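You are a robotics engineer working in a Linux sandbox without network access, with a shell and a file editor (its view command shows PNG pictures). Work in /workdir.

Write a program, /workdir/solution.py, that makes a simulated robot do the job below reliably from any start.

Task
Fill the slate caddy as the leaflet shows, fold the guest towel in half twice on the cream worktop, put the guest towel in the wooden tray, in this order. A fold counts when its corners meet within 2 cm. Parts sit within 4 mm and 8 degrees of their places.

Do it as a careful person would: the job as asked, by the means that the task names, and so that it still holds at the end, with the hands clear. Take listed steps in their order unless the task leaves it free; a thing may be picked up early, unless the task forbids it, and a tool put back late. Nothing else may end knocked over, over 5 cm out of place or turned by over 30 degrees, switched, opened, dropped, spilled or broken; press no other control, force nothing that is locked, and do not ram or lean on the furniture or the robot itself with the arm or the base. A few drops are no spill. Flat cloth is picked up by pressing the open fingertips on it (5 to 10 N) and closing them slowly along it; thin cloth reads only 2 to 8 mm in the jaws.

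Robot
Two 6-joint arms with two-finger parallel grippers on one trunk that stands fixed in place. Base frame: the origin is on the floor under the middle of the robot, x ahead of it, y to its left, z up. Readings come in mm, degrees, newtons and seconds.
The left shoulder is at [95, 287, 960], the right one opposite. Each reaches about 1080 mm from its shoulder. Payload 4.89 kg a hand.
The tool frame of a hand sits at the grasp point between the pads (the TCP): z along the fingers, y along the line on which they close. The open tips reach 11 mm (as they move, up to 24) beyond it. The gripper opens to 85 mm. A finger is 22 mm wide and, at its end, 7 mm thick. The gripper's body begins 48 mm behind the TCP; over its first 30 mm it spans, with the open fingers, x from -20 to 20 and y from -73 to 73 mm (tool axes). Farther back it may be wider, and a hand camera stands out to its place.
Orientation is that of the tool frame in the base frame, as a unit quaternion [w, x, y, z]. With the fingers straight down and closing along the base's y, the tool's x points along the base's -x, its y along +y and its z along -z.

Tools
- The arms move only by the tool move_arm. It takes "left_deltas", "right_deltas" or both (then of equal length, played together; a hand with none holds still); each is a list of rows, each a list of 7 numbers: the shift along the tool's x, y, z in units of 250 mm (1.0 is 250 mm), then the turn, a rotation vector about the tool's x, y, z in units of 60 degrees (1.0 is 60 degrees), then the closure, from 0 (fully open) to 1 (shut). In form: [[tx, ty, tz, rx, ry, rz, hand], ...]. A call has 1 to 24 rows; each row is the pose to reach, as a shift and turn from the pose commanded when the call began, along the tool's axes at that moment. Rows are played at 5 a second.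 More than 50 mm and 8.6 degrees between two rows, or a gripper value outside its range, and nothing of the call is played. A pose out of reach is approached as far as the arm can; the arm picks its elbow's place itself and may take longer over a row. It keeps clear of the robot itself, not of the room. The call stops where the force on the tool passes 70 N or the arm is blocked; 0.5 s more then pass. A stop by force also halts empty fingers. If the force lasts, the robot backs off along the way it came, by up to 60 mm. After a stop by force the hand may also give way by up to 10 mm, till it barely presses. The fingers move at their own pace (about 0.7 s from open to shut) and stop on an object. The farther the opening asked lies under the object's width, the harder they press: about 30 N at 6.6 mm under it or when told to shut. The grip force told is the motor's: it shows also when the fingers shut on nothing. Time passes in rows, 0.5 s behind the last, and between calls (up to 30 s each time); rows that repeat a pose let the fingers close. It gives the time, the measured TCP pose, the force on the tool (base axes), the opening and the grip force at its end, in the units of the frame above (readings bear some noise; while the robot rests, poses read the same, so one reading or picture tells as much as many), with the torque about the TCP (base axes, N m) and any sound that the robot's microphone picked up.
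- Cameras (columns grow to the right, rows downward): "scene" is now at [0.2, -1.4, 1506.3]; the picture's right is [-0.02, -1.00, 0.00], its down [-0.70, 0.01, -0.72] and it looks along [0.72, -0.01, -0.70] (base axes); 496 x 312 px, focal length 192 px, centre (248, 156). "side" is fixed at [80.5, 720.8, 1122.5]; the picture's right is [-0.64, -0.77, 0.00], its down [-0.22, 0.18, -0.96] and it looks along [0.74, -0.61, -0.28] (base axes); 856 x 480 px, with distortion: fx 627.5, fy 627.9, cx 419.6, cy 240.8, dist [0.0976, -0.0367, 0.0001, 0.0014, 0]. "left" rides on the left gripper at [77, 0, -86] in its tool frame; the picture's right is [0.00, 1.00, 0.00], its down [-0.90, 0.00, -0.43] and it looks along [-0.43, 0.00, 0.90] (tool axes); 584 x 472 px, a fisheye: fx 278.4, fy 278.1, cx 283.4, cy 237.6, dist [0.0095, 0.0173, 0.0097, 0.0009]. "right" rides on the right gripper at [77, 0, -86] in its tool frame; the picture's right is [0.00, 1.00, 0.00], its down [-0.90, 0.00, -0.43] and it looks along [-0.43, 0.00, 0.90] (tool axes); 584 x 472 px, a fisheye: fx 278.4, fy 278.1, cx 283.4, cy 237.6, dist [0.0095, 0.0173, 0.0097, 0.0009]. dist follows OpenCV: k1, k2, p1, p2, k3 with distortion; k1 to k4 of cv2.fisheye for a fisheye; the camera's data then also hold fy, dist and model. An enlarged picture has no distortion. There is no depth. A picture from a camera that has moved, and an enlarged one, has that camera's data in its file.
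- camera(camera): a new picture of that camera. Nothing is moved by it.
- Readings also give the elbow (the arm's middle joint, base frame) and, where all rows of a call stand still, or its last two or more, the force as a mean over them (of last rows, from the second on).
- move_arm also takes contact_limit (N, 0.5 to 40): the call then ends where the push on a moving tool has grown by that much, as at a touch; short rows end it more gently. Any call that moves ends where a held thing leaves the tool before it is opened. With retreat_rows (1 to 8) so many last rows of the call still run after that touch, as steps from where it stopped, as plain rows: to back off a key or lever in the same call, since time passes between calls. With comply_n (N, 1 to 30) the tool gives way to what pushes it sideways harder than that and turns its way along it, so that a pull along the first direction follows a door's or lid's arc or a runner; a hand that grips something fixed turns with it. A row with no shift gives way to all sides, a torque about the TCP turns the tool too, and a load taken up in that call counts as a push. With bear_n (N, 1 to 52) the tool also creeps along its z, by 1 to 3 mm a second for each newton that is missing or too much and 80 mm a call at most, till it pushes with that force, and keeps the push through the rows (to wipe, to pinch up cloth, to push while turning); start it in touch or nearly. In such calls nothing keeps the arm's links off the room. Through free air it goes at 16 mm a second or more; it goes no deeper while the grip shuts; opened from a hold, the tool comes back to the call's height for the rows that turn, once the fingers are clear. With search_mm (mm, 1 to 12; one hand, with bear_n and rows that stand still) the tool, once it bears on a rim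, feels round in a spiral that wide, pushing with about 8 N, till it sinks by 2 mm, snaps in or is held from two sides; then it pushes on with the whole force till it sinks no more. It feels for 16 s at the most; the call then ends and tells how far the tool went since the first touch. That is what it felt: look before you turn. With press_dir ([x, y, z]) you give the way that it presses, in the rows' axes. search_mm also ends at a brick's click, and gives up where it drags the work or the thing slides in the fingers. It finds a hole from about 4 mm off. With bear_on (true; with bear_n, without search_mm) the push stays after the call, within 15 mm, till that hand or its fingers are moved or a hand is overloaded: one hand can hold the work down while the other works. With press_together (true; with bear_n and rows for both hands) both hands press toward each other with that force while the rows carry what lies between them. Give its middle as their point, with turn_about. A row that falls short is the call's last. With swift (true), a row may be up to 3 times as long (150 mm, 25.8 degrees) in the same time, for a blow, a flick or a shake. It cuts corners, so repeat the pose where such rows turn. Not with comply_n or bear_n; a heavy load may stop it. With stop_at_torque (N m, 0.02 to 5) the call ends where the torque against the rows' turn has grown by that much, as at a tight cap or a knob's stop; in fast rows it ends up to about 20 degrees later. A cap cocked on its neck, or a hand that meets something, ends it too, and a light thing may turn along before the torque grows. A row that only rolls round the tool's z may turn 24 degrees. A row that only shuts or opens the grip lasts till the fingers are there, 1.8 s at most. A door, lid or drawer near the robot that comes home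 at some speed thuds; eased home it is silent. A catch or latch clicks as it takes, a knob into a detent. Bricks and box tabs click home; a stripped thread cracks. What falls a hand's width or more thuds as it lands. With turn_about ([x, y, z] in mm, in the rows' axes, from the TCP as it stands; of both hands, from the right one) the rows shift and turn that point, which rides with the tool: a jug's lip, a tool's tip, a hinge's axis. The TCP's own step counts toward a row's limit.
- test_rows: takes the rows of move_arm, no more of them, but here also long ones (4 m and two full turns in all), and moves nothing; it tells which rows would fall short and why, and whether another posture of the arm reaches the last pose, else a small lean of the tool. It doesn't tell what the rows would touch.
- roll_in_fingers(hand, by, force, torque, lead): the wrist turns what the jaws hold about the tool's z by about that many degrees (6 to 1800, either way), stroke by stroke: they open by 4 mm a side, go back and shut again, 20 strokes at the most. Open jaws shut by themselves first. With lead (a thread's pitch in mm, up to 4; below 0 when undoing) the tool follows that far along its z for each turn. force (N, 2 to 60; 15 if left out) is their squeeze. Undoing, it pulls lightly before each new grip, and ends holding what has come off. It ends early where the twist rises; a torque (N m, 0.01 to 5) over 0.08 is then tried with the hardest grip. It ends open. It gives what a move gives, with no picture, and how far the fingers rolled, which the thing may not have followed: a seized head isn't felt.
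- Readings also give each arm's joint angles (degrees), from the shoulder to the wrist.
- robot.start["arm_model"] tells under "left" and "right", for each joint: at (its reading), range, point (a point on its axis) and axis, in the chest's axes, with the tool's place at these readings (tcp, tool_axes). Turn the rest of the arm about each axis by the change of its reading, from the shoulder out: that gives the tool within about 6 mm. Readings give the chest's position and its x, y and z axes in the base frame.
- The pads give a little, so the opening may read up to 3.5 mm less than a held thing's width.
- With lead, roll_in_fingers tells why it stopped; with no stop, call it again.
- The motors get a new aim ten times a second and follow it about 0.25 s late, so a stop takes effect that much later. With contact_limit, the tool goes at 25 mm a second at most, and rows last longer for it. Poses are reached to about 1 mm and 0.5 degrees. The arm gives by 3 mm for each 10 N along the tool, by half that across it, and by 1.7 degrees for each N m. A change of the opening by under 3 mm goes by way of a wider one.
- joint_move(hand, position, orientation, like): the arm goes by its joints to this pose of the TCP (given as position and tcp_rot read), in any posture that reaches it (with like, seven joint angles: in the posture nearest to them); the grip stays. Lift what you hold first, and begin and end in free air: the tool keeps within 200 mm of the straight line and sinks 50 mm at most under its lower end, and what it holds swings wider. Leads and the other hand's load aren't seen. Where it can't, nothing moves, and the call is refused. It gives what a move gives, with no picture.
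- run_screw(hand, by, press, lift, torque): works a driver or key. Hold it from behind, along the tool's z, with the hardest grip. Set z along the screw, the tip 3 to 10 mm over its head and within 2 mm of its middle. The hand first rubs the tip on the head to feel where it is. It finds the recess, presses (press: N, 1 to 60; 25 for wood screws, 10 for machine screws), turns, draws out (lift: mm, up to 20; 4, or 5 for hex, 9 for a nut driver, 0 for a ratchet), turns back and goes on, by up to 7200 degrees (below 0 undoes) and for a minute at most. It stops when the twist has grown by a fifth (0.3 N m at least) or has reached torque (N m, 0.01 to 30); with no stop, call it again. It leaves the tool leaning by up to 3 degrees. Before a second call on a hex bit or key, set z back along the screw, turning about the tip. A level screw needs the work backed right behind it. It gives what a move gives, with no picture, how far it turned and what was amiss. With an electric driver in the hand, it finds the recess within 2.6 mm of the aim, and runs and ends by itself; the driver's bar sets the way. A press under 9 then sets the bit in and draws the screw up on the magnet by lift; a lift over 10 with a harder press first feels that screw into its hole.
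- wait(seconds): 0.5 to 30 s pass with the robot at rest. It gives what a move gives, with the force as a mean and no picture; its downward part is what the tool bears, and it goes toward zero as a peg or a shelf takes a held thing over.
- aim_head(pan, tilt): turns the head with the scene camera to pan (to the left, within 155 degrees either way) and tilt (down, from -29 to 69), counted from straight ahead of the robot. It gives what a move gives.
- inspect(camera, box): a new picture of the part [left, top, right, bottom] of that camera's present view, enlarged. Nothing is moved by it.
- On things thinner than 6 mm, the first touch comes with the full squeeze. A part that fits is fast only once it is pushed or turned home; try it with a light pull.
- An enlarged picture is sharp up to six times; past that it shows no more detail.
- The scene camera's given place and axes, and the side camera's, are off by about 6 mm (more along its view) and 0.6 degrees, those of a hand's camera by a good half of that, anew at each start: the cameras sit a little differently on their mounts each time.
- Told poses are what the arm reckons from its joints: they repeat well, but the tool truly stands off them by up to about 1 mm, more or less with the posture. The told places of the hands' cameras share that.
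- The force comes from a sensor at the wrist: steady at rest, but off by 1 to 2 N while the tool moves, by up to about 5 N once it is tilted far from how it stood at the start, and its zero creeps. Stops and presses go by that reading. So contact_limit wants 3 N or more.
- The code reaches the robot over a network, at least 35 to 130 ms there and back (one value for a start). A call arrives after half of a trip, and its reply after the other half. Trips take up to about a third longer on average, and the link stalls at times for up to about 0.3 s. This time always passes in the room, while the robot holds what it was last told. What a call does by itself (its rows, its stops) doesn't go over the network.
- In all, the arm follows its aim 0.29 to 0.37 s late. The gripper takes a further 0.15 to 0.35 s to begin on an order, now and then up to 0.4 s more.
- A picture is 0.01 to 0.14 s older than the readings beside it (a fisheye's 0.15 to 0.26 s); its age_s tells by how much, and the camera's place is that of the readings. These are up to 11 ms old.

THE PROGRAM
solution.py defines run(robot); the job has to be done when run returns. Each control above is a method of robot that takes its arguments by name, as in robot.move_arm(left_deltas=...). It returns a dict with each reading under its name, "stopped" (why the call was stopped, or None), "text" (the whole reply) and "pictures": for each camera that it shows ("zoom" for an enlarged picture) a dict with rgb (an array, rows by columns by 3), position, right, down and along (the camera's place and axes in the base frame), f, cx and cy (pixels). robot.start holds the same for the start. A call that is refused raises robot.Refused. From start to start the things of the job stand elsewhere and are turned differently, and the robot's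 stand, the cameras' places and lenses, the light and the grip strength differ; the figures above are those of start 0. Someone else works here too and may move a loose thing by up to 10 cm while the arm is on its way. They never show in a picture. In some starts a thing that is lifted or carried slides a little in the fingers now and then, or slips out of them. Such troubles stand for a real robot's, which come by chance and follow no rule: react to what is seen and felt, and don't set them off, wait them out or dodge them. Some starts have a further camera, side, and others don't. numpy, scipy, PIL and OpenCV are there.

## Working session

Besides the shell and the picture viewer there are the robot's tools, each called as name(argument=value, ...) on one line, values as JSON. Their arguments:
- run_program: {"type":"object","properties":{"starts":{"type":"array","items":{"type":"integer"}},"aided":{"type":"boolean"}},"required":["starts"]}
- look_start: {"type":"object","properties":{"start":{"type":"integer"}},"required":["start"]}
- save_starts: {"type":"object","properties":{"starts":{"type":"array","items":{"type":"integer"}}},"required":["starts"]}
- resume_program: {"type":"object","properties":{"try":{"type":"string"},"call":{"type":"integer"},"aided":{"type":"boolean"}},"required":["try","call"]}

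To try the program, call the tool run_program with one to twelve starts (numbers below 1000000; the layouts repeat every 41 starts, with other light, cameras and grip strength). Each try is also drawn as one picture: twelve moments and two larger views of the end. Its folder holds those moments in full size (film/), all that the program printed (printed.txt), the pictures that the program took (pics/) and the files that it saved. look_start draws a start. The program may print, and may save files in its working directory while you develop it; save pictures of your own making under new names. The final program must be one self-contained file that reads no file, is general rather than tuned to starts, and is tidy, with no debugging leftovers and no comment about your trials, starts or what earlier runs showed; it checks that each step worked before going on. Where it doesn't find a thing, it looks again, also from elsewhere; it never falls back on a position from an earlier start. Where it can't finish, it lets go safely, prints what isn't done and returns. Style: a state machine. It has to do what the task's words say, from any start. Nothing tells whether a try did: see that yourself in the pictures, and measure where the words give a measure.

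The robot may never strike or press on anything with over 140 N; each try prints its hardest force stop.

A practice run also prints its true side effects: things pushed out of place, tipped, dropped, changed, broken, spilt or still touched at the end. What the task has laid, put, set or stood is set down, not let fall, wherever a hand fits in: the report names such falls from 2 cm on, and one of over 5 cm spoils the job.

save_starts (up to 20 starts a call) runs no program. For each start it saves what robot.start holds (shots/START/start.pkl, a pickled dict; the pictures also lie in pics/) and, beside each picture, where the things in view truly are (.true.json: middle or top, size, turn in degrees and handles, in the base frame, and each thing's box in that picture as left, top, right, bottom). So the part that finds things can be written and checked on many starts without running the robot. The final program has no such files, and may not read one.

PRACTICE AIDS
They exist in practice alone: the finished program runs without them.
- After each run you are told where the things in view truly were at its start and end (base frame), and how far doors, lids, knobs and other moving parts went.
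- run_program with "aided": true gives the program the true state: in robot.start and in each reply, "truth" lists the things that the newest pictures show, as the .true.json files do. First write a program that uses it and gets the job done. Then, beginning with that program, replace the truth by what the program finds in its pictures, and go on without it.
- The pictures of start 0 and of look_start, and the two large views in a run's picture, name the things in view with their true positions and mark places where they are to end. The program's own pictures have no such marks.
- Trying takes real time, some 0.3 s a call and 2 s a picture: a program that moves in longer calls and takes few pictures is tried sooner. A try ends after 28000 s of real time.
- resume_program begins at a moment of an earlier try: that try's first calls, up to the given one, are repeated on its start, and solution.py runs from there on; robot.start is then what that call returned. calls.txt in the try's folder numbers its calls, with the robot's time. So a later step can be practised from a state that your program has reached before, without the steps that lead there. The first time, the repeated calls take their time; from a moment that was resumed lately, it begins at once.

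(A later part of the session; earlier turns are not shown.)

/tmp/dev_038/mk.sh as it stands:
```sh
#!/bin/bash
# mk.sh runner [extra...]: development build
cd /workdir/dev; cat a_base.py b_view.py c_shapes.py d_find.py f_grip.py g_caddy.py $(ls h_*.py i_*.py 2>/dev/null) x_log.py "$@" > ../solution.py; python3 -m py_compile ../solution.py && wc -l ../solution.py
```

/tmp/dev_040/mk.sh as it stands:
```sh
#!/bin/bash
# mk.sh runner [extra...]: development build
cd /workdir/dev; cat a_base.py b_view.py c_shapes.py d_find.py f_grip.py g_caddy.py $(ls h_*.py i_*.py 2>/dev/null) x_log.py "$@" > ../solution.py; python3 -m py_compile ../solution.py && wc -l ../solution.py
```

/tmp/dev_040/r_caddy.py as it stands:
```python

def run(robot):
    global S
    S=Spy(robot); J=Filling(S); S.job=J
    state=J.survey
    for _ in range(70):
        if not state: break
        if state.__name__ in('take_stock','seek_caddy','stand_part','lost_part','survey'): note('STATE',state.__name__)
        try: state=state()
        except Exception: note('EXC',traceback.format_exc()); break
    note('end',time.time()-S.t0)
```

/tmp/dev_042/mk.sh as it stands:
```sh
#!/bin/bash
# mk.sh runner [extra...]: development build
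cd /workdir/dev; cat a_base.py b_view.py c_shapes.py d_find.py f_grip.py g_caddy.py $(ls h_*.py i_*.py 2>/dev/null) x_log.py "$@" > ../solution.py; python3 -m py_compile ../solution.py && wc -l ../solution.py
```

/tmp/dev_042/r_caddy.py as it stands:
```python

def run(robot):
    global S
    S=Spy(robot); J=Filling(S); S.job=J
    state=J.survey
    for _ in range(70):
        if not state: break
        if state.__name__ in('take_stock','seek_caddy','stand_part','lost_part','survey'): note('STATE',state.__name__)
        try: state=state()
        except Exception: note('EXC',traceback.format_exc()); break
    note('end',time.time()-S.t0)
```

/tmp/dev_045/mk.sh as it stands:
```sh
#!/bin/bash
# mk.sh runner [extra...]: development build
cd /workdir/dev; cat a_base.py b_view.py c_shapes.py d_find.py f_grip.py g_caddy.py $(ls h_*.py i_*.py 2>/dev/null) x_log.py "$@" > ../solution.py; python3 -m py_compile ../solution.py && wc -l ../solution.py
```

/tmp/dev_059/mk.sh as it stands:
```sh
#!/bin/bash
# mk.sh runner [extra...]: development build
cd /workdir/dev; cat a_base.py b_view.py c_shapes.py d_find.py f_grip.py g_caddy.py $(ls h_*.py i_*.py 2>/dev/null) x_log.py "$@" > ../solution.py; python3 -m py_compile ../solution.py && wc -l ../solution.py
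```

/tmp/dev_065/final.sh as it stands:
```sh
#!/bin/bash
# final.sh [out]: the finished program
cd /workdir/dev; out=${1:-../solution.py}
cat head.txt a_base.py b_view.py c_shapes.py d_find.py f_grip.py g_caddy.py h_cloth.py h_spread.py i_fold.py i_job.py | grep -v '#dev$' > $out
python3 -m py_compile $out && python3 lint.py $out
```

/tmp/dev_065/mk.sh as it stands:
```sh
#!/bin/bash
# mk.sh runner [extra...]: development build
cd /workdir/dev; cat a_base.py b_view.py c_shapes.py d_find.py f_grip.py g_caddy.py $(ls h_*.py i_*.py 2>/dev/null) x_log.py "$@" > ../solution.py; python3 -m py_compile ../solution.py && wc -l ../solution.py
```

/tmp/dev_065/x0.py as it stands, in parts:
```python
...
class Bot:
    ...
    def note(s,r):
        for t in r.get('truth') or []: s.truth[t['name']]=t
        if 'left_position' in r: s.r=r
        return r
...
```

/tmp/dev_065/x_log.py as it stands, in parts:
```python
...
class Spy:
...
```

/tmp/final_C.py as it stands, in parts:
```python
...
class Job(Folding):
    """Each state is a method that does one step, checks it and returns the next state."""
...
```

run_program(starts=[138,139,140,141,142,143,144,145,146,147,148,149])

```text
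start 138: the program ran to its end; ended at 532 s after 299 calls; force stops 0; side effects: none; picture: runs/072_start138/film.png
truly, at the start (base frame, mm): slate caddy middle [812.0, 121.0, 753.0], turned -65.0 degrees; mini shampoo middle [766.0, 257.0, 780.0], turned -122.0 degrees; mini conditioner middle [685.0, 415.0, 780.0], turned -39.0 degrees; mini lotion middle [978.0, 281.0, 780.0], turned 178.0 degrees; mini shower gel middle [640.0, 325.0, 780.0], turned -84.0 degrees; guest soap middle [784.0, 331.0, 770.0], turned 118.0 degrees; dental kit middle [675.0, 260.0, 782.0], turned 166.0 degrees; guest towel middle [769.0, -167.0, 762.0], its own corners [[787.0, -79.0, 743.0], [725.0, -202.0, 743.0], [732.0, -306.0, 757.0], [831.0, -111.0, 744.0]], 26% lying open; cream worktop top [955.0, -100.0, 740.0], turned -90.0 degrees; towel tray top [770.0, -435.0, 746.0], turned -90.0 degrees; wooden tray middle [770.0, -435.0, 751.0], turned -90.0 degrees
truly, at the end (base frame, mm): slate caddy middle [812.0, 121.0, 753.0], turned -65.0 degrees; mini shampoo middle [712.0, 73.0, 786.0], turned -126.0 degrees; mini conditioner middle [752.0, 92.0, 786.0], turned -59.0 degrees; mini lotion middle [792.0, 111.0, 786.0], turned 173.0 degrees; mini shower gel middle [831.0, 129.0, 786.0], turned -73.0 degrees; guest soap middle [871.0, 149.0, 776.0], turned 115.0 degrees; dental kit middle [912.0, 168.0, 788.0], turned 116.0 degrees; guest towel middle [766.0, -426.0, 760.0], its own corners [[662.0, -374.0, 749.0], [666.0, -368.0, 753.0], [661.0, -362.0, 758.0], [662.0, -370.0, 771.0]], 26% lying open; cream worktop top [955.0, -100.0, 740.0], turned -90.0 degrees; towel tray top [770.0, -435.0, 746.0], turned -90.0 degrees

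start 139: the program ran to its end; ended at 544 s after 310 calls; force stops 0; side effects: none; picture: runs/072_start139/film.png
truly, at the start (base frame, mm): slate caddy middle [816.0, 335.0, 753.0], turned 81.0 degrees; mini shampoo middle [894.0, 641.0, 780.0], turned 41.0 degrees; mini conditioner middle [876.0, 531.0, 780.0], turned 113.0 degrees; mini lotion middle [700.0, 623.0, 780.0], turned -11.0 degrees; mini shower gel middle [620.0, 466.0, 780.0], turned -97.0 degrees; guest soap middle [764.0, 466.0, 770.0], turned 0.0 degrees; dental kit middle [820.0, 461.0, 782.0], turned -173.0 degrees; guest towel middle [773.0, 53.0, 762.0], its own corners [[802.0, 131.0, 743.0], [725.0, 24.0, 743.0], [711.0, -58.0, 746.0], [847.0, 100.0, 744.0]], 26% lying open; cream worktop top [955.0, 100.0, 740.0], turned -90.0 degrees; towel tray top [770.0, -235.0, 746.0], turned -90.0 degrees; wooden tray middle [770.0, -235.0, 751.0], turned -90.0 degrees
truly, at the end (base frame, mm): slate caddy middle [816.0, 335.0, 753.0], turned 81.0 degrees; mini shampoo middle [925.0, 317.0, 786.0], turned 16.0 degrees; mini conditioner middle [881.0, 323.0, 786.0], turned 104.0 degrees; mini lotion middle [838.0, 331.0, 786.0], turned -35.0 degrees; mini shower gel middle [794.0, 338.0, 786.0], turned -106.0 degrees; guest soap middle [751.0, 345.0, 776.0], turned -99.0 degrees; dental kit middle [706.0, 352.0, 788.0], turned -100.0 degrees; guest towel middle [770.0, -229.0, 758.0], its own corners [[670.0, -166.0, 755.0], [666.0, -173.0, 749.0], [667.0, -174.0, 767.0], [667.0, -167.0, 760.0]], 26% lying open; cream worktop top [955.0, 100.0, 740.0], turned -90.0 degrees; towel tray top [770.0, -235.0, 746.0], turned -90.0 degrees

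start 140: the program ran to its end; ended at 485 s after 292 calls; force stops 0; side effects: none; picture: runs/072_start140/film.png
truly, at the start (base frame, mm): slate caddy middle [776.0, 280.0, 753.0], turned -81.0 degrees; mini shampoo middle [743.0, 446.0, 780.0], turned 53.0 degrees; mini conditioner middle [756.0, 384.0, 780.0], turned 79.0 degrees; mini lotion middle [859.0, 509.0, 780.0], turned -7.0 degrees; mini shower gel middle [602.0, 499.0, 780.0], turned 117.0 degrees; guest soap middle [652.0, 644.0, 770.0], turned -176.0 degrees; dental kit middle [696.0, 395.0, 782.0], turned 173.0 degrees; guest towel middle [755.0, 42.0, 761.0], its own corners [[822.0, 104.0, 743.0], [702.0, 38.0, 743.0], [653.0, -35.0, 749.0], [854.0, 44.0, 743.0]], 26% lying open; cream worktop top [955.0, 100.0, 740.0], turned -90.0 degrees; towel tray top [770.0, -235.0, 746.0], turned -90.0 degrees; wooden tray middle [770.0, -235.0, 751.0], turned -90.0 degrees
truly, at the end (base frame, mm): slate caddy middle [780.0, 279.0, 753.0], turned -82.0 degrees; mini shampoo middle [671.0, 262.0, 786.0], turned 31.0 degrees; mini conditioner middle [714.0, 268.0, 786.0], turned 102.0 degrees; mini lotion middle [758.0, 275.0, 786.0], turned -29.0 degrees; mini shower gel middle [802.0, 281.0, 786.0], turned 94.0 degrees; guest soap middle [844.0, 288.0, 776.0], turned 98.0 degrees; dental kit middle [890.0, 294.0, 788.0], turned -82.0 degrees; guest towel middle [772.0, -231.0, 758.0], its own corners [[670.0, -171.0, 755.0], [666.0, -177.0, 749.0], [665.0, -180.0, 767.0], [668.0, -169.0, 761.0]], 26% lying open; cream worktop top [955.0, 100.0, 740.0], turned -90.0 degrees; towel tray top [770.0, -235.0, 746.0], turned -90.0 degrees

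start 141: the program ran to its end; ended at 453 s after 270 calls; force stops 0; side effects: none; picture: runs/072_start141/film.png
truly, at the start (base frame, mm): slate caddy middle [791.0, 136.0, 753.0], turned 79.0 degrees; mini shampoo middle [795.0, 412.0, 780.0], turned -44.0 degrees; mini conditioner middle [961.0, 276.0, 780.0], turned 162.0 degrees; mini lotion middle [668.0, 376.0, 780.0], turned -26.0 degrees; mini shower gel middle [879.0, 234.0, 780.0], turned 123.0 degrees; guest soap middle [872.0, 316.0, 770.0], turned -121.0 degrees; dental kit middle [667.0, 279.0, 782.0], turned -18.0 degrees; guest towel middle [728.0, -157.0, 762.0], its own corners [[787.0, -92.0, 743.0], [674.0, -168.0, 743.0], [632.0, -246.0, 750.0], [816.0, -139.0, 743.0]], 26% lying open; cream worktop top [955.0, -100.0, 740.0], turned -90.0 degrees; towel tray top [770.0, -435.0, 746.0], turned -90.0 degrees; wooden tray middle [770.0, -435.0, 751.0], turned -90.0 degrees
truly, at the end (base frame, mm): slate caddy middle [791.0, 136.0, 753.0], turned 79.0 degrees; mini shampoo middle [900.0, 114.0, 786.0], turned -70.0 degrees; mini conditioner middle [857.0, 123.0, 786.0], turned 150.0 degrees; mini lotion middle [813.0, 133.0, 786.0], turned -51.0 degrees; mini shower gel middle [771.0, 141.0, 786.0], turned 112.0 degrees; guest soap middle [728.0, 149.0, 776.0], turned -101.0 degrees; dental kit middle [683.0, 158.0, 788.0], turned -102.0 degrees; guest towel middle [771.0, -433.0, 759.0], its own corners [[674.0, -368.0, 755.0], [667.0, -371.0, 749.0], [667.0, -376.0, 767.0], [674.0, -363.0, 761.0]], 27% lying open; cream worktop top [955.0, -100.0, 740.0], turned -90.0 degrees; towel tray top [770.0, -435.0, 746.0], turned -90.0 degrees

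start 142: the program ran to its end; ended at 480 s after 286 calls; force stops 0; side effects: none; picture: runs/072_start142/film.png
truly, at the start (base frame, mm): slate caddy middle [782.0, 165.0, 753.0], turned -63.0 degrees; mini shampoo middle [778.0, 299.0, 780.0], turned 68.0 degrees; mini conditioner middle [719.0, 425.0, 780.0], turned -32.0 degrees; mini lotion middle [630.0, 358.0, 780.0], turned 93.0 degrees; mini shower gel middle [647.0, 301.0, 780.0], turned 64.0 degrees; guest soap middle [870.0, 310.0, 770.0], turned -108.0 degrees; dental kit middle [769.0, 390.0, 782.0], turned 120.0 degrees; guest towel middle [794.0, -66.0, 761.0], its own corners [[830.0, 19.0, 743.0], [746.0, -90.0, 743.0], [725.0, -178.0, 750.0], [876.0, -23.0, 744.0]], 26% lying open; cream worktop top [955.0, -50.0, 740.0], turned -90.0 degrees; towel tray top [770.0, -385.0, 746.0], turned -90.0 degrees; wooden tray middle [770.0, -385.0, 751.0], turned -90.0 degrees
truly, at the end (base frame, mm): slate caddy middle [783.0, 164.0, 753.0], turned -62.0 degrees; mini shampoo middle [685.0, 114.0, 786.0], turned 67.0 degrees; mini conditioner middle [724.0, 133.0, 786.0], turned -49.0 degrees; mini lotion middle [764.0, 154.0, 786.0], turned 91.0 degrees; mini shower gel middle [802.0, 175.0, 786.0], turned 111.0 degrees; guest soap middle [840.0, 194.0, 776.0], turned -63.0 degrees; dental kit middle [881.0, 215.0, 788.0], turned 117.0 degrees; guest towel middle [771.0, -383.0, 758.0], its own corners [[671.0, -322.0, 755.0], [666.0, -327.0, 749.0], [668.0, -330.0, 767.0], [671.0, -318.0, 761.0]], 27% lying open; cream worktop top [955.0, -50.0, 740.0], turned -90.0 degrees; towel tray top [770.0, -385.0, 746.0], turned -90.0 degrees

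start 143: the program ran to its end; ended at 534 s after 314 calls; force stops 0; side effects: none; picture: runs/072_start143/film.png
truly, at the start (base frame, mm): slate caddy middle [813.0, 189.0, 753.0], turned -92.0 degrees; mini shampoo middle [940.0, 330.0, 780.0], turned -19.0 degrees; mini conditioner middle [828.0, 268.0, 780.0], turned -120.0 degrees; mini lotion middle [793.0, 385.0, 780.0], turned 164.0 degrees; mini shower gel middle [736.0, 344.0, 780.0], turned -173.0 degrees; guest soap middle [847.0, 109.0, 770.0], turned -35.0 degrees; dental kit middle [668.0, 328.0, 782.0], turned -141.0 degrees; guest towel middle [769.0, -98.0, 762.0], its own corners [[766.0, -7.0, 743.0], [733.0, -140.0, 743.0], [760.0, -237.0, 764.0], [829.0, -25.0, 744.0]], 26% lying open; cream worktop top [955.0, -100.0, 740.0], turned -90.0 degrees; towel tray top [770.0, -435.0, 746.0], turned -90.0 degrees; wooden tray middle [770.0, -435.0, 751.0], turned -90.0 degrees
truly, at the end (base frame, mm): slate caddy middle [813.0, 189.0, 753.0], turned -92.0 degrees; mini shampoo middle [703.0, 193.0, 786.0], turned -16.0 degrees; mini conditioner middle [747.0, 192.0, 786.0], turned -122.0 degrees; mini lotion middle [790.0, 189.0, 786.0], turned 147.0 degrees; mini shower gel middle [834.0, 188.0, 786.0], turned -175.0 degrees; guest soap middle [878.0, 186.0, 776.0], turned -92.0 degrees; dental kit middle [923.0, 185.0, 788.0], turned -93.0 degrees; guest towel middle [774.0, -428.0, 760.0], its own corners [[673.0, -377.0, 755.0], [666.0, -381.0, 749.0], [672.0, -365.0, 766.0], [673.0, -367.0, 760.0]], 26% lying open; cream worktop top [955.0, -100.0, 740.0], turned -90.0 degrees; towel tray top [770.0, -435.0, 746.0], turned -90.0 degrees
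carry_part: stopped in row 8 (left hand): the held thing left the tool; the commanded pose is now the measured one

start 144: the program ran to its end; ended at 481 s after 282 calls; force stops 0; side effects: none; picture: runs/072_start144/film.png
truly, at the start (base frame, mm): slate caddy middle [810.0, 249.0, 753.0], turned -73.0 degrees; mini shampoo middle [952.0, 486.0, 780.0], turned 113.0 degrees; mini conditioner middle [766.0, 536.0, 780.0], turned -155.0 degrees; mini lotion middle [981.0, 398.0, 780.0], turned -153.0 degrees; mini shower gel middle [793.0, 463.0, 780.0], turned -86.0 degrees; guest soap middle [829.0, 400.0, 770.0], turned -165.0 degrees; dental kit middle [752.0, 350.0, 782.0], turned -142.0 degrees; guest towel middle [817.0, -30.0, 762.0], its own corners [[836.0, 56.0, 743.0], [774.0, -65.0, 743.0], [773.0, -155.0, 758.0], [878.0, 22.0, 745.0]], 26% lying open; cream worktop top [1005.0, 0.0, 740.0], turned -90.0 degrees; towel tray top [820.0, -335.0, 746.0], turned -90.0 degrees; wooden tray middle [820.0, -335.0, 751.0], turned -90.0 degrees
truly, at the end (base frame, mm): slate caddy middle [810.0, 249.0, 753.0], turned -73.0 degrees; mini shampoo middle [706.0, 217.0, 786.0], turned 85.0 degrees; mini conditioner middle [747.0, 229.0, 786.0], turned 178.0 degrees; mini lotion middle [789.0, 243.0, 786.0], turned -150.0 degrees; mini shower gel middle [831.0, 256.0, 786.0], turned -98.0 degrees; guest soap middle [872.0, 268.0, 776.0], turned -73.0 degrees; dental kit middle [916.0, 282.0, 788.0], turned -72.0 degrees; guest towel middle [823.0, -329.0, 759.0], its own corners [[724.0, -272.0, 755.0], [717.0, -275.0, 749.0], [718.0, -273.0, 766.0], [721.0, -268.0, 761.0]], 27% lying open; cream worktop top [1005.0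, 0.0, 740.0], turned -90.0 degrees; towel tray top [820.0, -335.0, 746.0], turned -90.0 degrees

start 145: the program ran to its end; ended at 543 s after 325 calls; force stops 0; side effects: none; picture: runs/072_start145/film.png
truly, at the start (base frame, mm): slate caddy middle [849.0, 155.0, 753.0], turned 57.0 degrees; mini shampoo middle [787.0, 319.0, 780.0], turned 6.0 degrees; mini conditioner middle [783.0, 399.0, 780.0], turned -155.0 degrees; mini lotion middle [641.0, 297.0, 780.0], turned -75.0 degrees; mini shower gel middle [838.0, 455.0, 780.0], turned -163.0 degrees; guest soap middle [899.0, 460.0, 770.0], turned 171.0 degrees; dental kit middle [952.0, 342.0, 782.0], turned -152.0 degrees; guest towel middle [758.0, -118.0, 761.0], its own corners [[801.0, -34.0, 743.0], [706.0, -136.0, 743.0], [679.0, -221.0, 749.0], [843.0, -84.0, 744.0]], 26% lying open; cream worktop top [955.0, -100.0, 740.0], turned -90.0 degrees; towel tray top [770.0, -435.0, 746.0], turned -90.0 degrees; wooden tray middle [770.0, -435.0, 751.0], turned -90.0 degrees
truly, at the end (base frame, mm): slate caddy middle [853.0, 154.0, 753.0], turned 57.0 degrees; mini shampoo middle [945.0, 94.0, 786.0], turned -12.0 degrees; mini conditioner middle [909.0, 119.0, 786.0], turned 173.0 degrees; mini lotion middle [872.0, 142.0, 786.0], turned -78.0 degrees; mini shower gel middle [836.0, 166.0, 786.0], turned 164.0 degrees; guest soap middle [800.0, 189.0, 776.0], turned -123.0 degrees; dental kit middle [761.0, 214.0, 788.0], turned -122.0 degrees; guest towel middle [777.0, -425.0, 760.0], its own corners [[672.0, -381.0, 755.0], [667.0, -376.0, 749.0], [668.0, -381.0, 766.0], [674.0, -369.0, 763.0]], 26% lying open; cream worktop top [955.0, -100.0, 740.0],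 turned -90.0 degrees; towel tray top [770.0, -435.0, 746.0], turned -90.0 degrees

start 146: the program ran to its end; ended at 630 s after 356 calls; force stops 3, the hardest at 70 N; side effects: none; picture: runs/072_start146/film.png
truly, at the start (base frame, mm): slate caddy middle [770.0, 345.0, 753.0], turned 91.0 degrees; mini shampoo middle [957.0, 486.0, 780.0], turned -174.0 degrees; mini conditioner middle [938.0, 590.0, 780.0], turned -63.0 degrees; mini lotion middle [883.0, 534.0, 780.0], turned -157.0 degrees; mini shower gel middle [786.0, 521.0, 780.0], turned 117.0 degrees; guest soap middle [662.0, 473.0, 770.0], turned 41.0 degrees; dental kit middle [710.0, 585.0, 782.0], turned 98.0 degrees; guest towel middle [825.0, 24.0, 761.0], its own corners [[857.0, 104.0, 743.0], [779.0, -6.0, 743.0], [766.0, -93.0, 748.0], [902.0, 72.0, 743.0]], 26% lying open; cream worktop top [955.0, 100.0, 740.0], turned -90.0 degrees; towel tray top [770.0, -235.0, 746.0], turned -90.0 degrees; wooden tray middle [770.0, -235.0, 751.0], turned -90.0 degrees
truly, at the end (base frame, mm): slate caddy middle [771.0, 345.0, 753.0], turned 91.0 degrees; mini shampoo middle [881.0, 347.0, 786.0], turned 172.0 degrees; mini conditioner middle [837.0, 347.0, 786.0], turned -77.0 degrees; mini lotion middle [792.0, 347.0, 786.0], turned -168.0 degrees; mini shower gel middle [749.0, 346.0, 786.0], turned 102.0 degrees; guest soap middle [706.0, 344.0, 776.0], turned 91.0 degrees; dental kit middle [660.0, 343.0, 788.0], turned 90.0 degrees; guest towel middle [775.0, -233.0, 759.0], its own corners [[670.0, -182.0, 755.0], [667.0, -183.0, 749.0], [670.0, -182.0, 767.0], [668.0, -175.0, 761.0]], 27% lying open; cream worktop top [955.0, 100.0, 740.0], turned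 -90.0 degrees; towel tray top [770.0, -235.0, 746.0], turned -90.0 degrees
carry_part: stopped in row 9 (left hand): the held thing left the tool; the commanded pose is now the measured one
pick_part: there is no way to take the dental kit

start 147: the program ran to its end; ended at 957 s after 551 calls; force stops 0; side effects: none; picture: runs/072_start147/film.png
truly, at the start (base frame, mm): slate caddy middle [828.0, 96.0, 753.0], turned 80.0 degrees; mini shampoo middle [740.0, 373.0, 780.0], turned -148.0 degrees; mini conditioner middle [709.0, 219.0, 780.0], turned -169.0 degrees; mini lotion middle [810.0, 232.0, 780.0], turned -49.0 degrees; mini shower gel middle [789.0, 477.0, 780.0], turned 165.0 degrees; guest soap middle [896.0, 209.0, 770.0], turned 161.0 degrees; dental kit middle [940.0, 322.0, 782.0], turned -166.0 degrees; guest towel middle [794.0, -116.0, 761.0], its own corners [[830.0, -31.0, 743.0], [746.0, -140.0, 743.0], [725.0, -228.0, 750.0], [876.0, -73.0, 744.0]], 26% lying open; cream worktop top [955.0, -100.0, 740.0], turned -90.0 degrees; towel tray top [770.0, -435.0, 746.0], turned -90.0 degrees; wooden tray middle [770.0, -435.0, 751.0], turned -90.0 degrees
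truly, at the end (base frame, mm): slate caddy middle [830.0, 95.0, 753.0], turned 80.0 degrees; mini shampoo middle [939.0, 77.0, 786.0], turned -173.0 degrees; mini conditioner middle [894.0, 85.0, 786.0], turned -179.0 degrees; mini lotion middle [851.0, 91.0, 786.0], turned -59.0 degrees; mini shower gel middle [809.0, 99.0, 786.0], turned 138.0 degrees; guest soap middle [766.0, 106.0, 776.0], turned 80.0 degrees; dental kit middle [720.0, 114.0, 788.0], turned -100.0 degrees; guest towel middle [768.0, -428.0, 758.0], its own corners [[668.0, -368.0, 755.0], [663.0, -374.0, 749.0], [662.0, -380.0, 768.0], [665.0, -369.0, 763.0]], 27% lying open; cream worktop top [955.0, -100.0, 740.0], turned -90.0 degrees; towel tray top [770.0, -435.0, 746.0], turned -90.0 degrees

start 148: the program ran to its end; ended at 478 s after 286 calls; force stops 0; side effects: none; picture: runs/072_start148/film.png
truly, at the start (base frame, mm): slate caddy middle [806.0, 182.0, 753.0], turned -81.0 degrees; mini shampoo middle [707.0, 403.0, 780.0], turned -83.0 degrees; mini conditioner middle [887.0, 461.0, 780.0], turned 120.0 degrees; mini lotion middle [886.0, 271.0, 780.0], turned -46.0 degrees; mini shower gel middle [690.0, 294.0, 780.0], turned 91.0 degrees; guest soap middle [729.0, 8.0, 770.0], turned -37.0 degrees; dental kit middle [816.0, 289.0, 782.0], turned -139.0 degrees; guest towel middle [821.0, -128.0, 762.0], its own corners [[887.0, -66.0, 743.0], [765.0, -128.0, 743.0], [714.0, -197.0, 749.0], [917.0, -128.0, 744.0]], 26% lying open; cream worktop top [955.0, -100.0, 740.0], turned -90.0 degrees; towel tray top [770.0, -435.0, 746.0], turned -90.0 degrees; wooden tray middle [770.0, -435.0, 751.0], turned -90.0 degrees
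truly, at the end (base frame, mm): slate caddy middle [806.0, 182.0, 753.0], turned -81.0 degrees; mini shampoo middle [698.0, 165.0, 786.0], turned -105.0 degrees; mini conditioner middle [742.0, 172.0, 786.0], turned 98.0 degrees; mini lotion middle [785.0, 179.0, 786.0], turned -37.0 degrees; mini shower gel middle [828.0, 185.0, 786.0], turned 85.0 degrees; guest soap middle [870.0, 192.0, 776.0], turned -81.0 degrees; dental kit middle [916.0, 199.0, 788.0], turned -82.0 degrees; guest towel middle [773.0, -432.0, 758.0], its own corners [[667.0, -377.0, 755.0], [667.0, -376.0, 749.0], [670.0, -381.0, 767.0], [674.0, -367.0, 761.0]], 26% lying open; cream worktop top [955.0, -100.0, 740.0], turned -90.0 degrees; towel tray top [770.0, -435.0, 746.0], turned -90.0 degrees

start 149: the program ran to its end; ended at 466 s after 267 calls; force stops 0; side effects: none; picture: runs/072_start149/film.png
truly, at the start (base frame, mm): slate caddy middle [807.0, 91.0, 753.0], turned -86.0 degrees; mini shampoo middle [696.0, 313.0, 780.0], turned -140.0 degrees; mini conditioner middle [860.0, 449.0, 780.0], turned 100.0 degrees; mini lotion middle [717.0, 389.0, 780.0], turned 104.0 degrees; mini shower gel middle [942.0, 186.0, 780.0], turned 89.0 degrees; guest soap middle [969.0, 418.0, 770.0], turned 127.0 degrees; dental kit middle [825.0, 306.0, 782.0], turned 93.0 degrees; guest towel middle [765.0, -146.0, 762.0], its own corners [[811.0, -74.0, 743.0], [712.0, -162.0, 743.0], [679.0, -245.0, 747.0], [850.0, -118.0, 744.0]], 26% lying open; cream worktop top [955.0, -100.0, 740.0], turned -90.0 degrees; towel tray top [770.0, -435.0, 746.0], turned -90.0 degrees; wooden tray middle [770.0, -435.0, 751.0], turned -90.0 degrees
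truly, at the end (base frame, mm): slate caddy middle [807.0, 91.0, 753.0], turned -86.0 degrees; mini shampoo middle [698.0, 83.0, 786.0], turned -151.0 degrees; mini conditioner middle [741.0, 86.0, 786.0], turned 74.0 degrees; mini lotion middle [786.0, 89.0, 786.0], turned 78.0 degrees; mini shower gel middle [830.0, 91.0, 786.0], turned 79.0 degrees; guest soap middle [871.0, 95.0, 776.0], turned 94.0 degrees; dental kit middle [918.0, 98.0, 788.0], turned 93.0 degrees; guest towel middle [773.0, -434.0, 759.0], its own corners [[670.0, -374.0, 755.0], [667.0, -375.0, 749.0], [670.0, -378.0, 767.0], [675.0, -365.0, 761.0]], 27% lying open; cream worktop top [955.0, -100.0, 740.0], turned -90.0 degrees; towel tray top [770.0, -435.0, 746.0], turned -90.0 degrees
```

```bash
cd /workdir; cat > /tmp/d72.py <<'E'
D={
138:((812,121),-65,[(712,73),(752,92),(792,111),(831,129),(871,149),(912,168)],(115,116),(766,-426),[[662,-374,749],[666,-368,753],[661,-362,758],[662,-370,771]],(770,-435)),
139:((816,335),81,[(925,317),(881,323),(838,331),(794,338),(751,345),(706,352)],(-99,-100),(770,-229),[[670,-166,755],[666,-173,749],[667,-174,767],[667,-167,760]],(770,-235)),
140:((780,279),-82,[(671,262),(714,268),(758,275),(802,281),(844,288),(890,294)],(98,-82),(772,-231),[[670,-171,755],[666,-177,749],[665,-180,767],[668,-169,761]],(770,-235)),
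141:((791,136),79,[(900,114),(857,123),(813,133),(771,141),(728,149),(683,158)],(-101,-102),(771,-433),[[674,-368,755],[667,-371,749],[667,-376,767],[674,-363,761]],(770,-435)),
142:((783,164),-62,[(685,114),(724,133),(764,154),(802,175),(840,194),(881,215)],(-63,117),(771,-383),[[671,-322,755],[666,-327,749],[668,-330,767],[671,-318,761]],(770,-385)),
143:((813,189),-92,[(703,193),(747,192),(790,189),(834,188),(878,186),(923,185)],(-92,-93),(774,-428),[[673,-377,755],[666,-381,749],[672,-365,766],[673,-367,760]],(770,-435)),
144:((810,249),-73,[(706,217),(747,229),(789,243),(831,256),(872,268),(916,282)],(-73,-72),(823,-329),[[724,-272,755],[717,-275,749],[718,-273,766],[721,-268,761]],(820,-335)),
145:((853,154),57,[(945,94),(909,119),(872,142),(836,166),(800,189),(761,214)],(-123,-122),(777,-425),[[672,-381,755],[667,-376,749],[668,-381,766],[674,-369,763]],(770,-435)),
146:((771,345),91,[(881,347),(837,347),(792,347),(749,346),(706,344),(660,343)],(91,90),(775,-233),[[670,-182,755],[667,-183,749],[670,-182,767],[668,-175,761]],(770,-235)),
147:((830,95),80,[(939,77),(894,85),(851,91),(809,99),(766,106),(720,114)],(80,-100),(768,-428),[[668,-368,755],[663,-374,749],[662,-380,768],[665,-369,763]],(770,-435)),
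148:((806,182),-81,[(698,165),(742,172),(785,179),(828,185),(870,192),(916,199)],(-81,-82),(773,-432),[[667,-377,755],[667,-376,749],[670,-381,767],[674,-367,761]],(770,-435)),
149:((807,91),-86,[(698,83),(741,86),(786,89),(830,91),(871,95),(918,98)],(94,93),(773,-434),[[670,-374,755],[667,-375,749],[670,-378,767],[675,-365,761]],(770,-435)),
}
E
(echo "import numpy as np, itertools"; cat /tmp/d72.py; sed -n '/^L={}/,$p' /tmp/meas.py) > /tmp/meas2.py; python3 /tmp/meas2.py | cut -c1-62; head -3 runs/072_start146/calls.txt | cut -c1-250; grep -n -i "stop\|force" runs/072_start146/calls.txt | cut -c1-260 | head -20
```

```text
mean local places [[0.1, -110.1], [0.3, -66.1], [0.4, -21.9], 
138 part off 1.6 turn 1 corners level 12.0 3D 22.4 neighbours 
139 part off 1.8 turn 1 corners level 8.5 3D 18.1 neighbours 3
140 part off 1.9 turn 0 corners level 11.4 3D 18.3 neighbours 
141 part off 1.8 turn 1 corners level 14.8 3D 18.7 neighbours 
142 part off 1.9 turn 1 corners level 12.4 3D 18.4 neighbours 
143 part off 1.3 turn 1 corners level 17.1 3D 24.1 neighbours 
144 part off 1.2 turn 1 corners level 8.1 3D 17.1 neighbours 3
145 part off 1.5 turn 1 corners level 13.4 3D 17.7 neighbours 
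146 part off 1.9 turn 1 corners level 8.1 3D 18.3 neighbours 3
147 part off 1.8 turn 0 corners level 13.4 3D 19.9 neighbours 
148 part off 1.4 turn 1 corners level 14.6 3D 18.9 neighbours 
149 part off 1.9 turn 1 corners level 13.9 3D 18.5 neighbours 
1 4.8 s move_arm
2 5.9 s aim_head
3 6.0 s camera
```

```bash
cd /workdir; sed -n 18,110p runs/072_start146/calls.txt | awk '{printf "%s:%s:%s ", $1,$2,$4}'; echo; ls runs/072_start146/pics | grep png | sed -n 1,70p | tr '\n' ' '; cat runs/072_start146/pics/020_left.json 2>/dev/null | head -c 600
```

```text
18:24.6:camera 19:29.9:move_arm 20:30.1:inspect 21:30.2:inspect 22:30.4:inspect 23:31.2:inspect 24:37.2:move_arm 25:37.4:camera 26:38.7:move_arm 27:41.8:move_arm 28:43.4:move_arm 29:43.5:camera 30:45.3:move_arm 31:47.7:move_arm 32:49.3:wait 33:50.3:move_arm 34:54.5:move_arm 35:54.6:inspect 36:54.8:inspect 37:54.9:inspect 38:59.8:move_arm 39:60.0:camera 40:64.3:move_arm 41:64.5:camera 42:70.0:move_arm 43:70.2:camera 44:72.9:move_arm 45:73.9:move_arm 46:76.1:move_arm 47:77.7:move_arm 48:80.9:move_arm 49:81.0:camera 50:86.2:move_arm 51:86.3:camera 52:89.0:move_arm 53:90.0:move_arm 54:92.2:move_arm 55:93.8:move_arm 56:96.9:move_arm 57:97.1:camera 58:102.2:move_arm 59:102.3:camera 60:105.0:move_arm 61:106.1:move_arm 62:108.2:move_arm 63:109.8:move_arm 64:113.0:move_arm 65:113.2:camera 66:116.9:wait 67:117.9:move_arm 68:121.8:move_arm 69:122.0:inspect 70:122.1:inspect 71:122.2:inspect 72:126.3:move_arm 73:126.5:camera 74:130.9:move_arm 75:131.0:camera 76:136.1:move_arm 77:136.2:camera 78:137.4:move_arm 79:140.5:move_arm 80:142.3:move_arm 81:142.4:camera 82:144.2:move_arm 83:147.4:move_arm 84:147.5:camera 85:148.6:move_arm 86:151.1:move_arm 87:152.7:move_arm 88:153.8:move_arm 89:155.2:move_arm 90:159.2:move_arm 91:159.3:inspect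 92:159.4:inspect 93:159.5:inspect 94:163.7:move_arm 95:163.8:camera 96:168.2:move_arm 97:168.3:camera 98:173.6:move_arm 99:173.7:camera 100:175.0:move_arm 101:178.1:move_arm 102:179.8:move_arm 103:179.9:camera 104:181.7:move_arm 105:184.0:move_arm 106:184.2:camera 107:186.1:move_arm 108:186.2:camera 109:187.7:move_arm 110:190.9:move_arm 
000_left.png 000_right.png 000_scene.png 000_side.png 004_scene.png 005_zoom.png 006_zoom.png 007_zoom.png 010_left.png 011_right.png 013_left.png 014_right.png 017_left.png 018_right.png 021_left.png 022_right.png 025_zoom.png 026_zoom.png 027_zoom.png 028_zoom.png 031_left.png 036_left.png 044_zoom.png 045_zoom.png 046_zoom.png 049_left.png 051_left.png 054_left.png 061_left.png 064_left.png 071_left.png 074_left.png 081_left.png 086_zoom.png 087_zoom.png 088_zoom.png 091_left.png 093_left.png 096_left.png 100_left.png 104_left.png 112_zoom.png 113_zoom.png 114_zoom.png 117_left.png 119_left.png 122_left.png 126_left.png 130_left.png 132_left.png 139_left.png 141_left.png 146_left.png 149_left.png 151_left.png 156_left.png 163_left.png 165_left.png 169_left.png 173_left.png 175_left.png 181_left.png 184_left.png 188_left.png 191_left.png 193_left.png 200_left.png 202_left.png 207_left.png 210_left.png 
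```

```bash
cd /workdir; python3 - <<'E'
import cv2,numpy as np,glob
ims=[]
for n in '031 036 049 051 054 061 064 071 074 081 091 093 096 100 104 117'.split():
    im=cv2.imread(f'runs/072_start146/pics/{n}_left.png'); im=cv2.resize(im[20:440,50:520],(380,340)); cv2.putText(im,n,(4,16),0,0.6,(0,255,255),1); ims.append(im)
cv2.imwrite('out/m.png',np.vstack([np.hstack(ims[i:i+4]) for i in range(0,16,4)]))
E
cat dev/r_caddy.py
```

```text
STOP=('examine_towel',); T_MAX=600
def run(robot):
    global S
    S=Spy(robot); J=Job(S); S.job=J
    J.run(); note('end',time.time()-S.t0)
```

View /workdir/out/m.png

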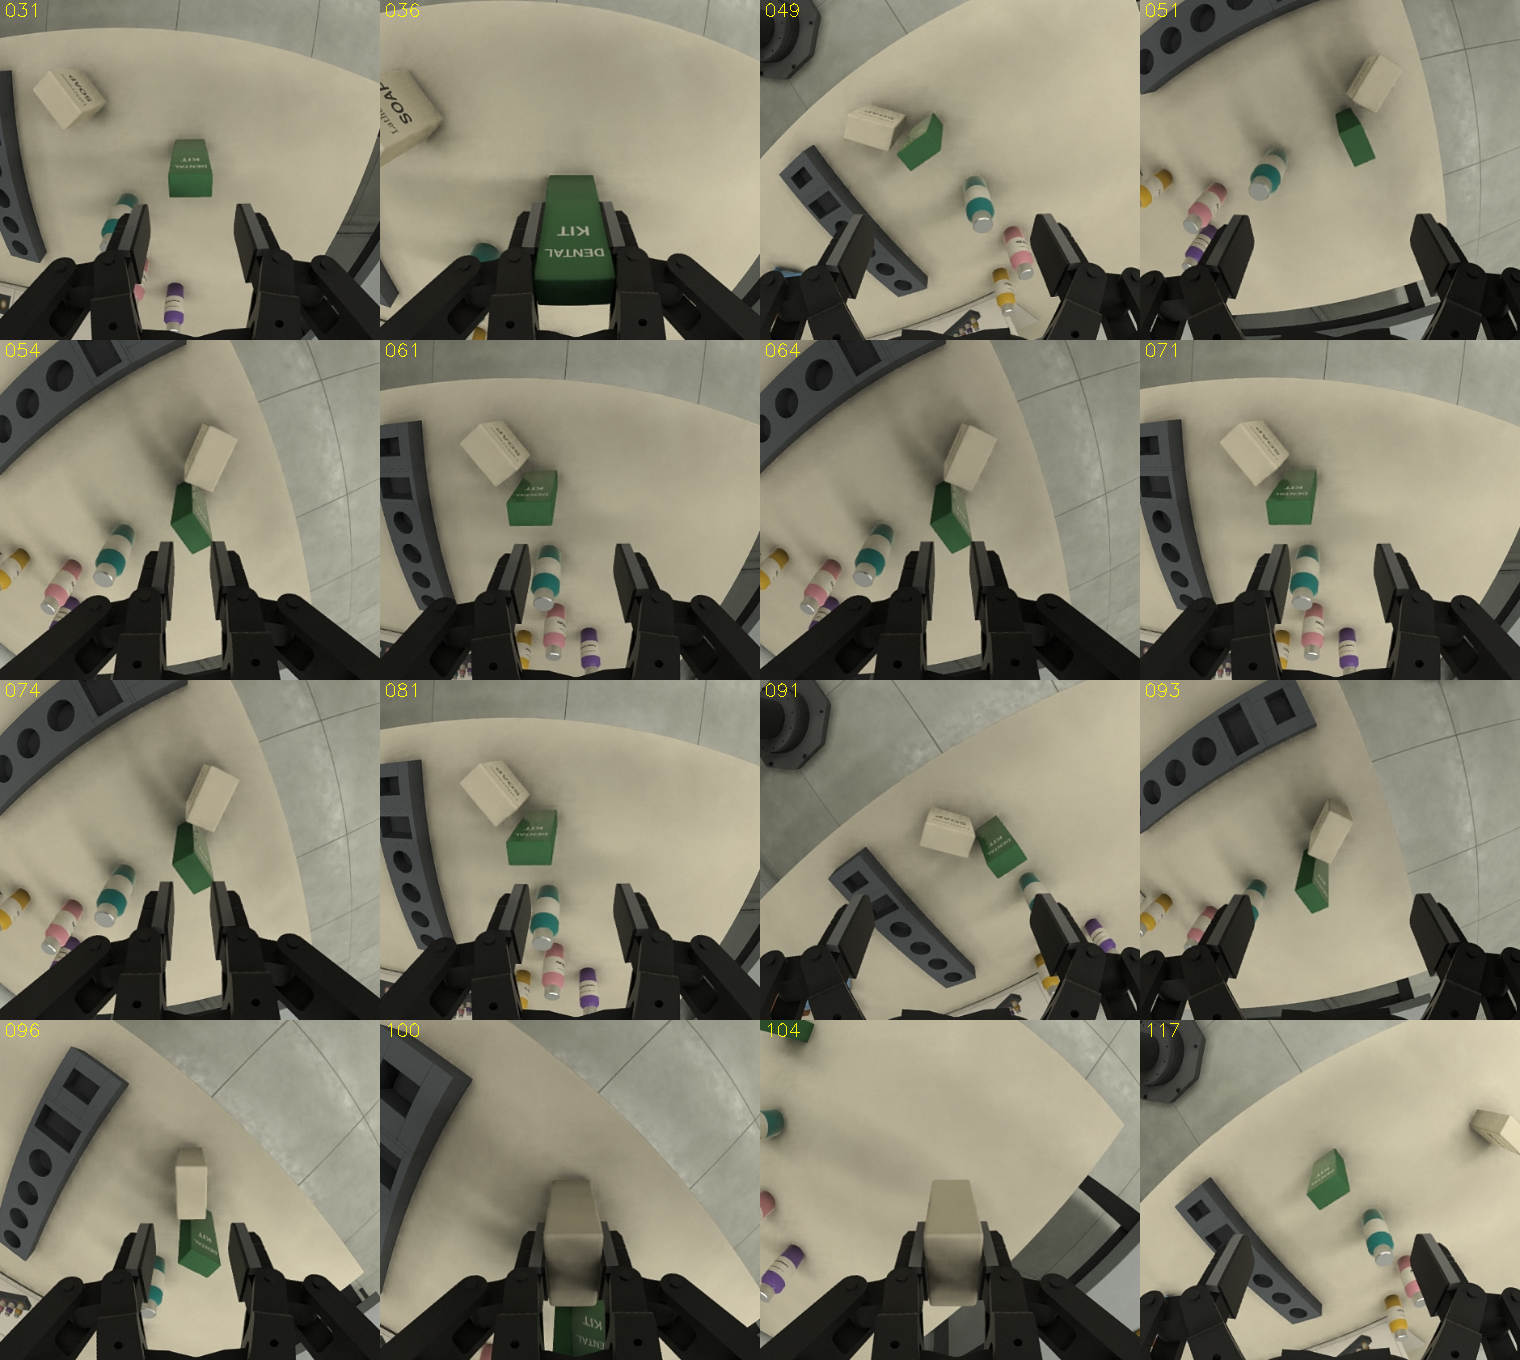

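```bash
cd /workdir; grep -n "def standing" -A4 dev/c_shapes.py; grep -n "def half_thickness" -A5 dev/c_shapes.py; grep -n "def stances" -A8 dev/c_shapes.py | head -40; sed 's/T_MAX=600/T_MAX=112/' dev/r_caddy.py > dev/r_short.py; dev/mk.sh r_short.py
```

```text
68:    def standing(self):
69-        return self.R[2, 2] > 0.9
70-
71-    @property
72-    def half_thickness(self):
72:    def half_thickness(self):
73-        """How far its upper side is over its axis when it lies."""
74-        return np.abs(self.R[2, :2]) @ self.size[:2] / 2
75-
76-    def stances(self):
77-        """The ways in which it can rest on the table, as its axes."""
--
129:    def half_thickness(self):
130-        return self.RADIUS
131-
132-    def stances(self):
133-        return super().stances()[:2]
134-
76:    def stances(self):
77-        """The ways in which it can rest on the table, as its axes."""
78-        on_side = turn([0, 90, 0])
79-        return [np.eye(3), on_side, on_side @ spin(90)]
80-
81-    def foot_at_rest(self, xy, R, lift=0.0):
82-        return at(xy, TABLE_Z + lift + np.abs(R[2]) @ self.size / 2) - R[:, 2] * self.size[2] / 2
83-
84-    def rest(self, xy, R, lift=0.0):
--
132:    def stances(self):
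133-        return super().stances()[:2]
134-
135-    def find_top(self, view):
136-        """A bottle's shape tells its top."""
137-
138-    def room(self, points):
139-        own = self.own(points)
140-        beyond = np.stack([np.linalg.norm(own[..., :2], axis=-1) - self.RADIUS,
--
194:    def stances(self):
195-        return [np.eye(3)]
196-
197-    def seat(self, index):
198-        """Where the foot of a part belongs, counted from the slots, in its own axes."""
199-        return np.array([([x for x, _, _ in self.SLOTS] + list(self.HOLES))[index], 0, self.FLOOR])
200-
201-    def fill(self, seats):
202-        """Notes the parts that ride in it, given by their seats."""
--
226:    def stances(self):
227-        return [np.eye(3)]
228-
229-    def edges(self, eye):
230-        rim, foot = box_edges(self.size, eye, 3.0), box_edges(self.size, eye, 5.5)
231-        return np.vstack([rim[rim[:, 2] > 15], foot[foot[:, 2] < 6]])
232-
233-
234-class Leaflet(Thing):
--
2787 ../solution.py
```

run_program(starts=[146], aided=true)

```text
start 146: the program ran to its end; ended at 118 s after 80 calls; force stops 0; side effects: hk mini is still touched; picture: runs/073_start146/film.png
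truly, at the start (base frame, mm): slate caddy middle [770.0, 345.0, 753.0], turned 91.0 degrees; mini shampoo middle [957.0, 486.0, 780.0], turned -174.0 degrees; mini conditioner middle [938.0, 590.0, 780.0], turned -63.0 degrees; mini lotion middle [883.0, 534.0, 780.0], turned -157.0 degrees; mini shower gel middle [786.0, 521.0, 780.0], turned 117.0 degrees; guest soap middle [662.0, 473.0, 770.0], turned 41.0 degrees; dental kit middle [710.0, 585.0, 782.0], turned 98.0 degrees; guest towel middle [825.0, 24.0, 761.0], its own corners [[857.0, 104.0, 743.0], [779.0, -6.0, 743.0], [766.0, -93.0, 748.0], [902.0, 72.0, 743.0]], 26% lying open; cream worktop top [955.0, 100.0, 740.0], turned -90.0 degrees; towel tray top [770.0, -235.0, 746.0], turned -90.0 degrees; wooden tray middle [770.0, -235.0, 751.0], turned -90.0 degrees
truly, at the end (base frame, mm): slate caddy middle [769.0, 345.0, 753.0], turned 91.0 degrees; mini shampoo middle [957.0, 486.0, 780.0], turned -174.0 degrees; mini conditioner middle [938.0, 590.0, 780.0], turned -63.0 degrees; mini lotion middle [883.0, 534.0, 780.0], turned -157.0 degrees; mini shower gel middle [748.0, 346.0, 787.0], turned 103.0 degrees; guest soap middle [705.0, 344.0, 776.0], turned 90.0 degrees; dental kit middle [658.0, 343.0, 788.0], turned 91.0 degrees; guest towel middle [825.0, 24.0, 761.0], its own corners [[857.0, 104.0, 743.0], [779.0, -6.0, 743.0], [766.0, -93.0, 748.0], [902.0, 72.0, 743.0]], 26% lying open; cream worktop top [955.0, 100.0, 740.0], turned -90.0 degrees; towel tray top [770.0, -235.0, 746.0], turned -90.0 degrees; leaflet middle [1130.0, 275.0, 873.0], turned -80.0 degrees
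```

```bash
cd /workdir; sed -n '/STATE pick_part/,$p' runs/073_start146/log.txt | cut -c1-170 | head -40
```

```text
[23 30s] STATE pick_part
[23 30s] plan dental kit grip lean [0.00 0.00] yaw 6.98
[25 37s] hover 0.96 e[0.13 1.29 0.50] y0.3
[28 43s] closed 29.5 [-0.20 0.40 0.30] off [-0.03 0.11 0.00] e[0.13 0.29 -0.50] y0.3
[30 45s] STATE carry_part
[31 48s] STATE insert_part
[32 48s]   marks 0.98 0.00
[32 48s]  in hand [-0.45 0.05 0.46 0.00 -0.58] 0.96 slid 0.00 err e[0.60 1.09 0.66] y-0.4
[32 48s]  caddy 1.00 moved 0.14 e[-0.22 1.51 0.00] y-0.2
[34 50s]   marks 0.88 -0.50
[34 50s]  in hand [0.42 -0.07 -0.01 -0.00 0.79] 0.92 slid 0.00 err e[0.32 0.56 0.55] y0.4
[34 50s]  caddy 1.00 moved 0.60 e[0.37 1.58 0.00] y-0.1
[36 53s] down [0.20 0.61 20.6] [-0.10 0.40 0.60] e[0.42 0.08 1.05] y0.8
[38 54s]  in hand [-0.33 0.00 0.00 0.00 -0.44] 0.97 slid 0.00 err e[0.29 0.16 0.10] y0.3
[38 54s]  caddy 0.99 moved 0.32 e[0.06 1.65 0.00] y-0.1
[40 59s] tip in [1 1] False [0.90 0.10 -0.60] e[2.06 1.65 0.00] y-0.1
[41 61s] down [0.16 0.18 -0.40] [-0.30 0.00 1.70] e[-0.23 1.00 0.10] y0.5
[41 61s] STATE release_part
[45 65s]  caddy 1.00 moved 0.82 e[0.21 1.23 0.00] y-0.0
[45 65s]  seated? dental kit [0.07 0.10 -1.39 -0.24 0.31] 0.98 0.81 0.90 e[1.52 1.65 -0.89] y1.0
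[45 65s] STATE choose_part
[45 65s] STATE pick_part
[45 65s] plan soap grip lean [0.00 0.00] yaw -48.1
[47 68s] hover 1.00 e[0.14 1.65 0.00] y1.1
[50 74s] closed 46.0 [-0.20 0.20 0.60] off [0.76 0.35 -0.60] e[-0.86 0.65 0.00] y0.1
[52 76s] STATE carry_part
[53 80s] STATE insert_part
[54 80s]   marks 0.93 -1.00
[54 80s]  in hand [2.05 -0.04 0.25 0.00 0.23] 0.86 slid 0.00 err e[1.56 -0.06 -1.06] y-0.2
[54 80s]  caddy 1.00 moved 0.14 e[0.18 1.10 0.00] y-0.1
[56 82s]   marks 0.97 -1.00
[56 82s]  in hand [0.09 0.00 -0.04 -0.00 0.79] 0.85 slid 0.00 err e[0.93 0.24 -0.28] y0.6 TILT1
[56 82s]  caddy 1.00 moved 0.20 e[0.32 1.24 0.00] y-0.0
[58 85s] down [-0.09 -0.06 19.4] [0.20 0.40 1.20] e[1.18 0.13 -0.59] y1.1 TILT1
[60 87s]  in hand [-0.74 -0.06 -0.00 0.00 -0.12] 0.84 slid 0.00 err e[0.44 0.27 -0.30] y1.0 TILT1
[60 87s]  caddy 1.00 moved 0.42 e[0.02 1.53 0.00] y-0.0
[62 91s] tip in [-1 1] False [0.40 0.20 -0.50] e[-0.98 1.53 0.00] y-0.0
[63 94s] down [-0.15 0.04 -0.10] [-0.40 0.00 1.40] e[0.24 0.51 -0.10] y0.8
[63 94s] STATE release_part
[67 98s]  caddy 1.00 moved 1.08 e[0.44 1.00 0.00] y-0.0
```

```bash
cd /workdir; cat > dev/r_fresh.py <<'E'

STOP=('examine_towel',); T_MAX=135
def run(robot):
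    global S
    S=Spy(robot); J=Job(S); S.job=J
    S.first=lambda J,state: state
    J.run(); note('end',time.time()-S.t0)
E
dev/mk.sh r_fresh.py
```

```text
2788 ../solution.py
```

resume_program(try="072_start146", call=34, aided=true)

```text
start 146: the program ran to its end; ended at 138 s after 50 calls; force stops 2, the hardest at 70 N; side effects: none; picture: runs/074_start146/film.png
truly, at the start (base frame, mm): slate caddy middle [770.0, 345.0, 753.0], turned 91.0 degrees; mini shampoo middle [957.0, 486.0, 780.0], turned -174.0 degrees; mini conditioner middle [938.0, 590.0, 780.0], turned -63.0 degrees; mini lotion middle [883.0, 534.0, 780.0], turned -157.0 degrees; mini shower gel middle [786.0, 521.0, 780.0], turned 117.0 degrees; guest soap middle [662.0, 473.0, 770.0], turned 41.0 degrees; dental kit middle [710.0, 585.0, 782.0], turned 98.0 degrees; guest towel middle [825.0, 24.0, 761.0], its own corners [[857.0, 104.0, 743.0], [779.0, -6.0, 743.0], [766.0, -93.0, 748.0], [902.0, 72.0, 743.0]], 26% lying open; cream worktop top [955.0, 100.0, 740.0], turned -90.0 degrees; towel tray top [770.0, -235.0, 746.0], turned -90.0 degrees; wooden tray middle [770.0, -235.0, 751.0], turned -90.0 degrees
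truly, at the end (base frame, mm): slate caddy middle [770.0, 345.0, 753.0], turned 91.0 degrees; mini shampoo middle [957.0, 486.0, 780.0], turned -174.0 degrees; mini conditioner middle [938.0, 590.0, 780.0], turned -63.0 degrees; mini lotion middle [883.0, 534.0, 780.0], turned -157.0 degrees; mini shower gel middle [786.0, 521.0, 780.0], turned 117.0 degrees; guest soap middle [662.0, 473.0, 770.0], turned 41.0 degrees; dental kit middle [688.0, 568.0, 755.0], turned 96.0 degrees; guest towel middle [825.0, 24.0, 761.0], its own corners [[857.0, 104.0, 743.0], [779.0, -6.0, 743.0], [766.0, -93.0, 748.0], [902.0, 72.0, 743.0]], 26% lying open; cream worktop top [955.0, 100.0, 740.0], turned -90.0 degrees; towel tray top [770.0, -235.0, 746.0], turned -90.0 degrees
```

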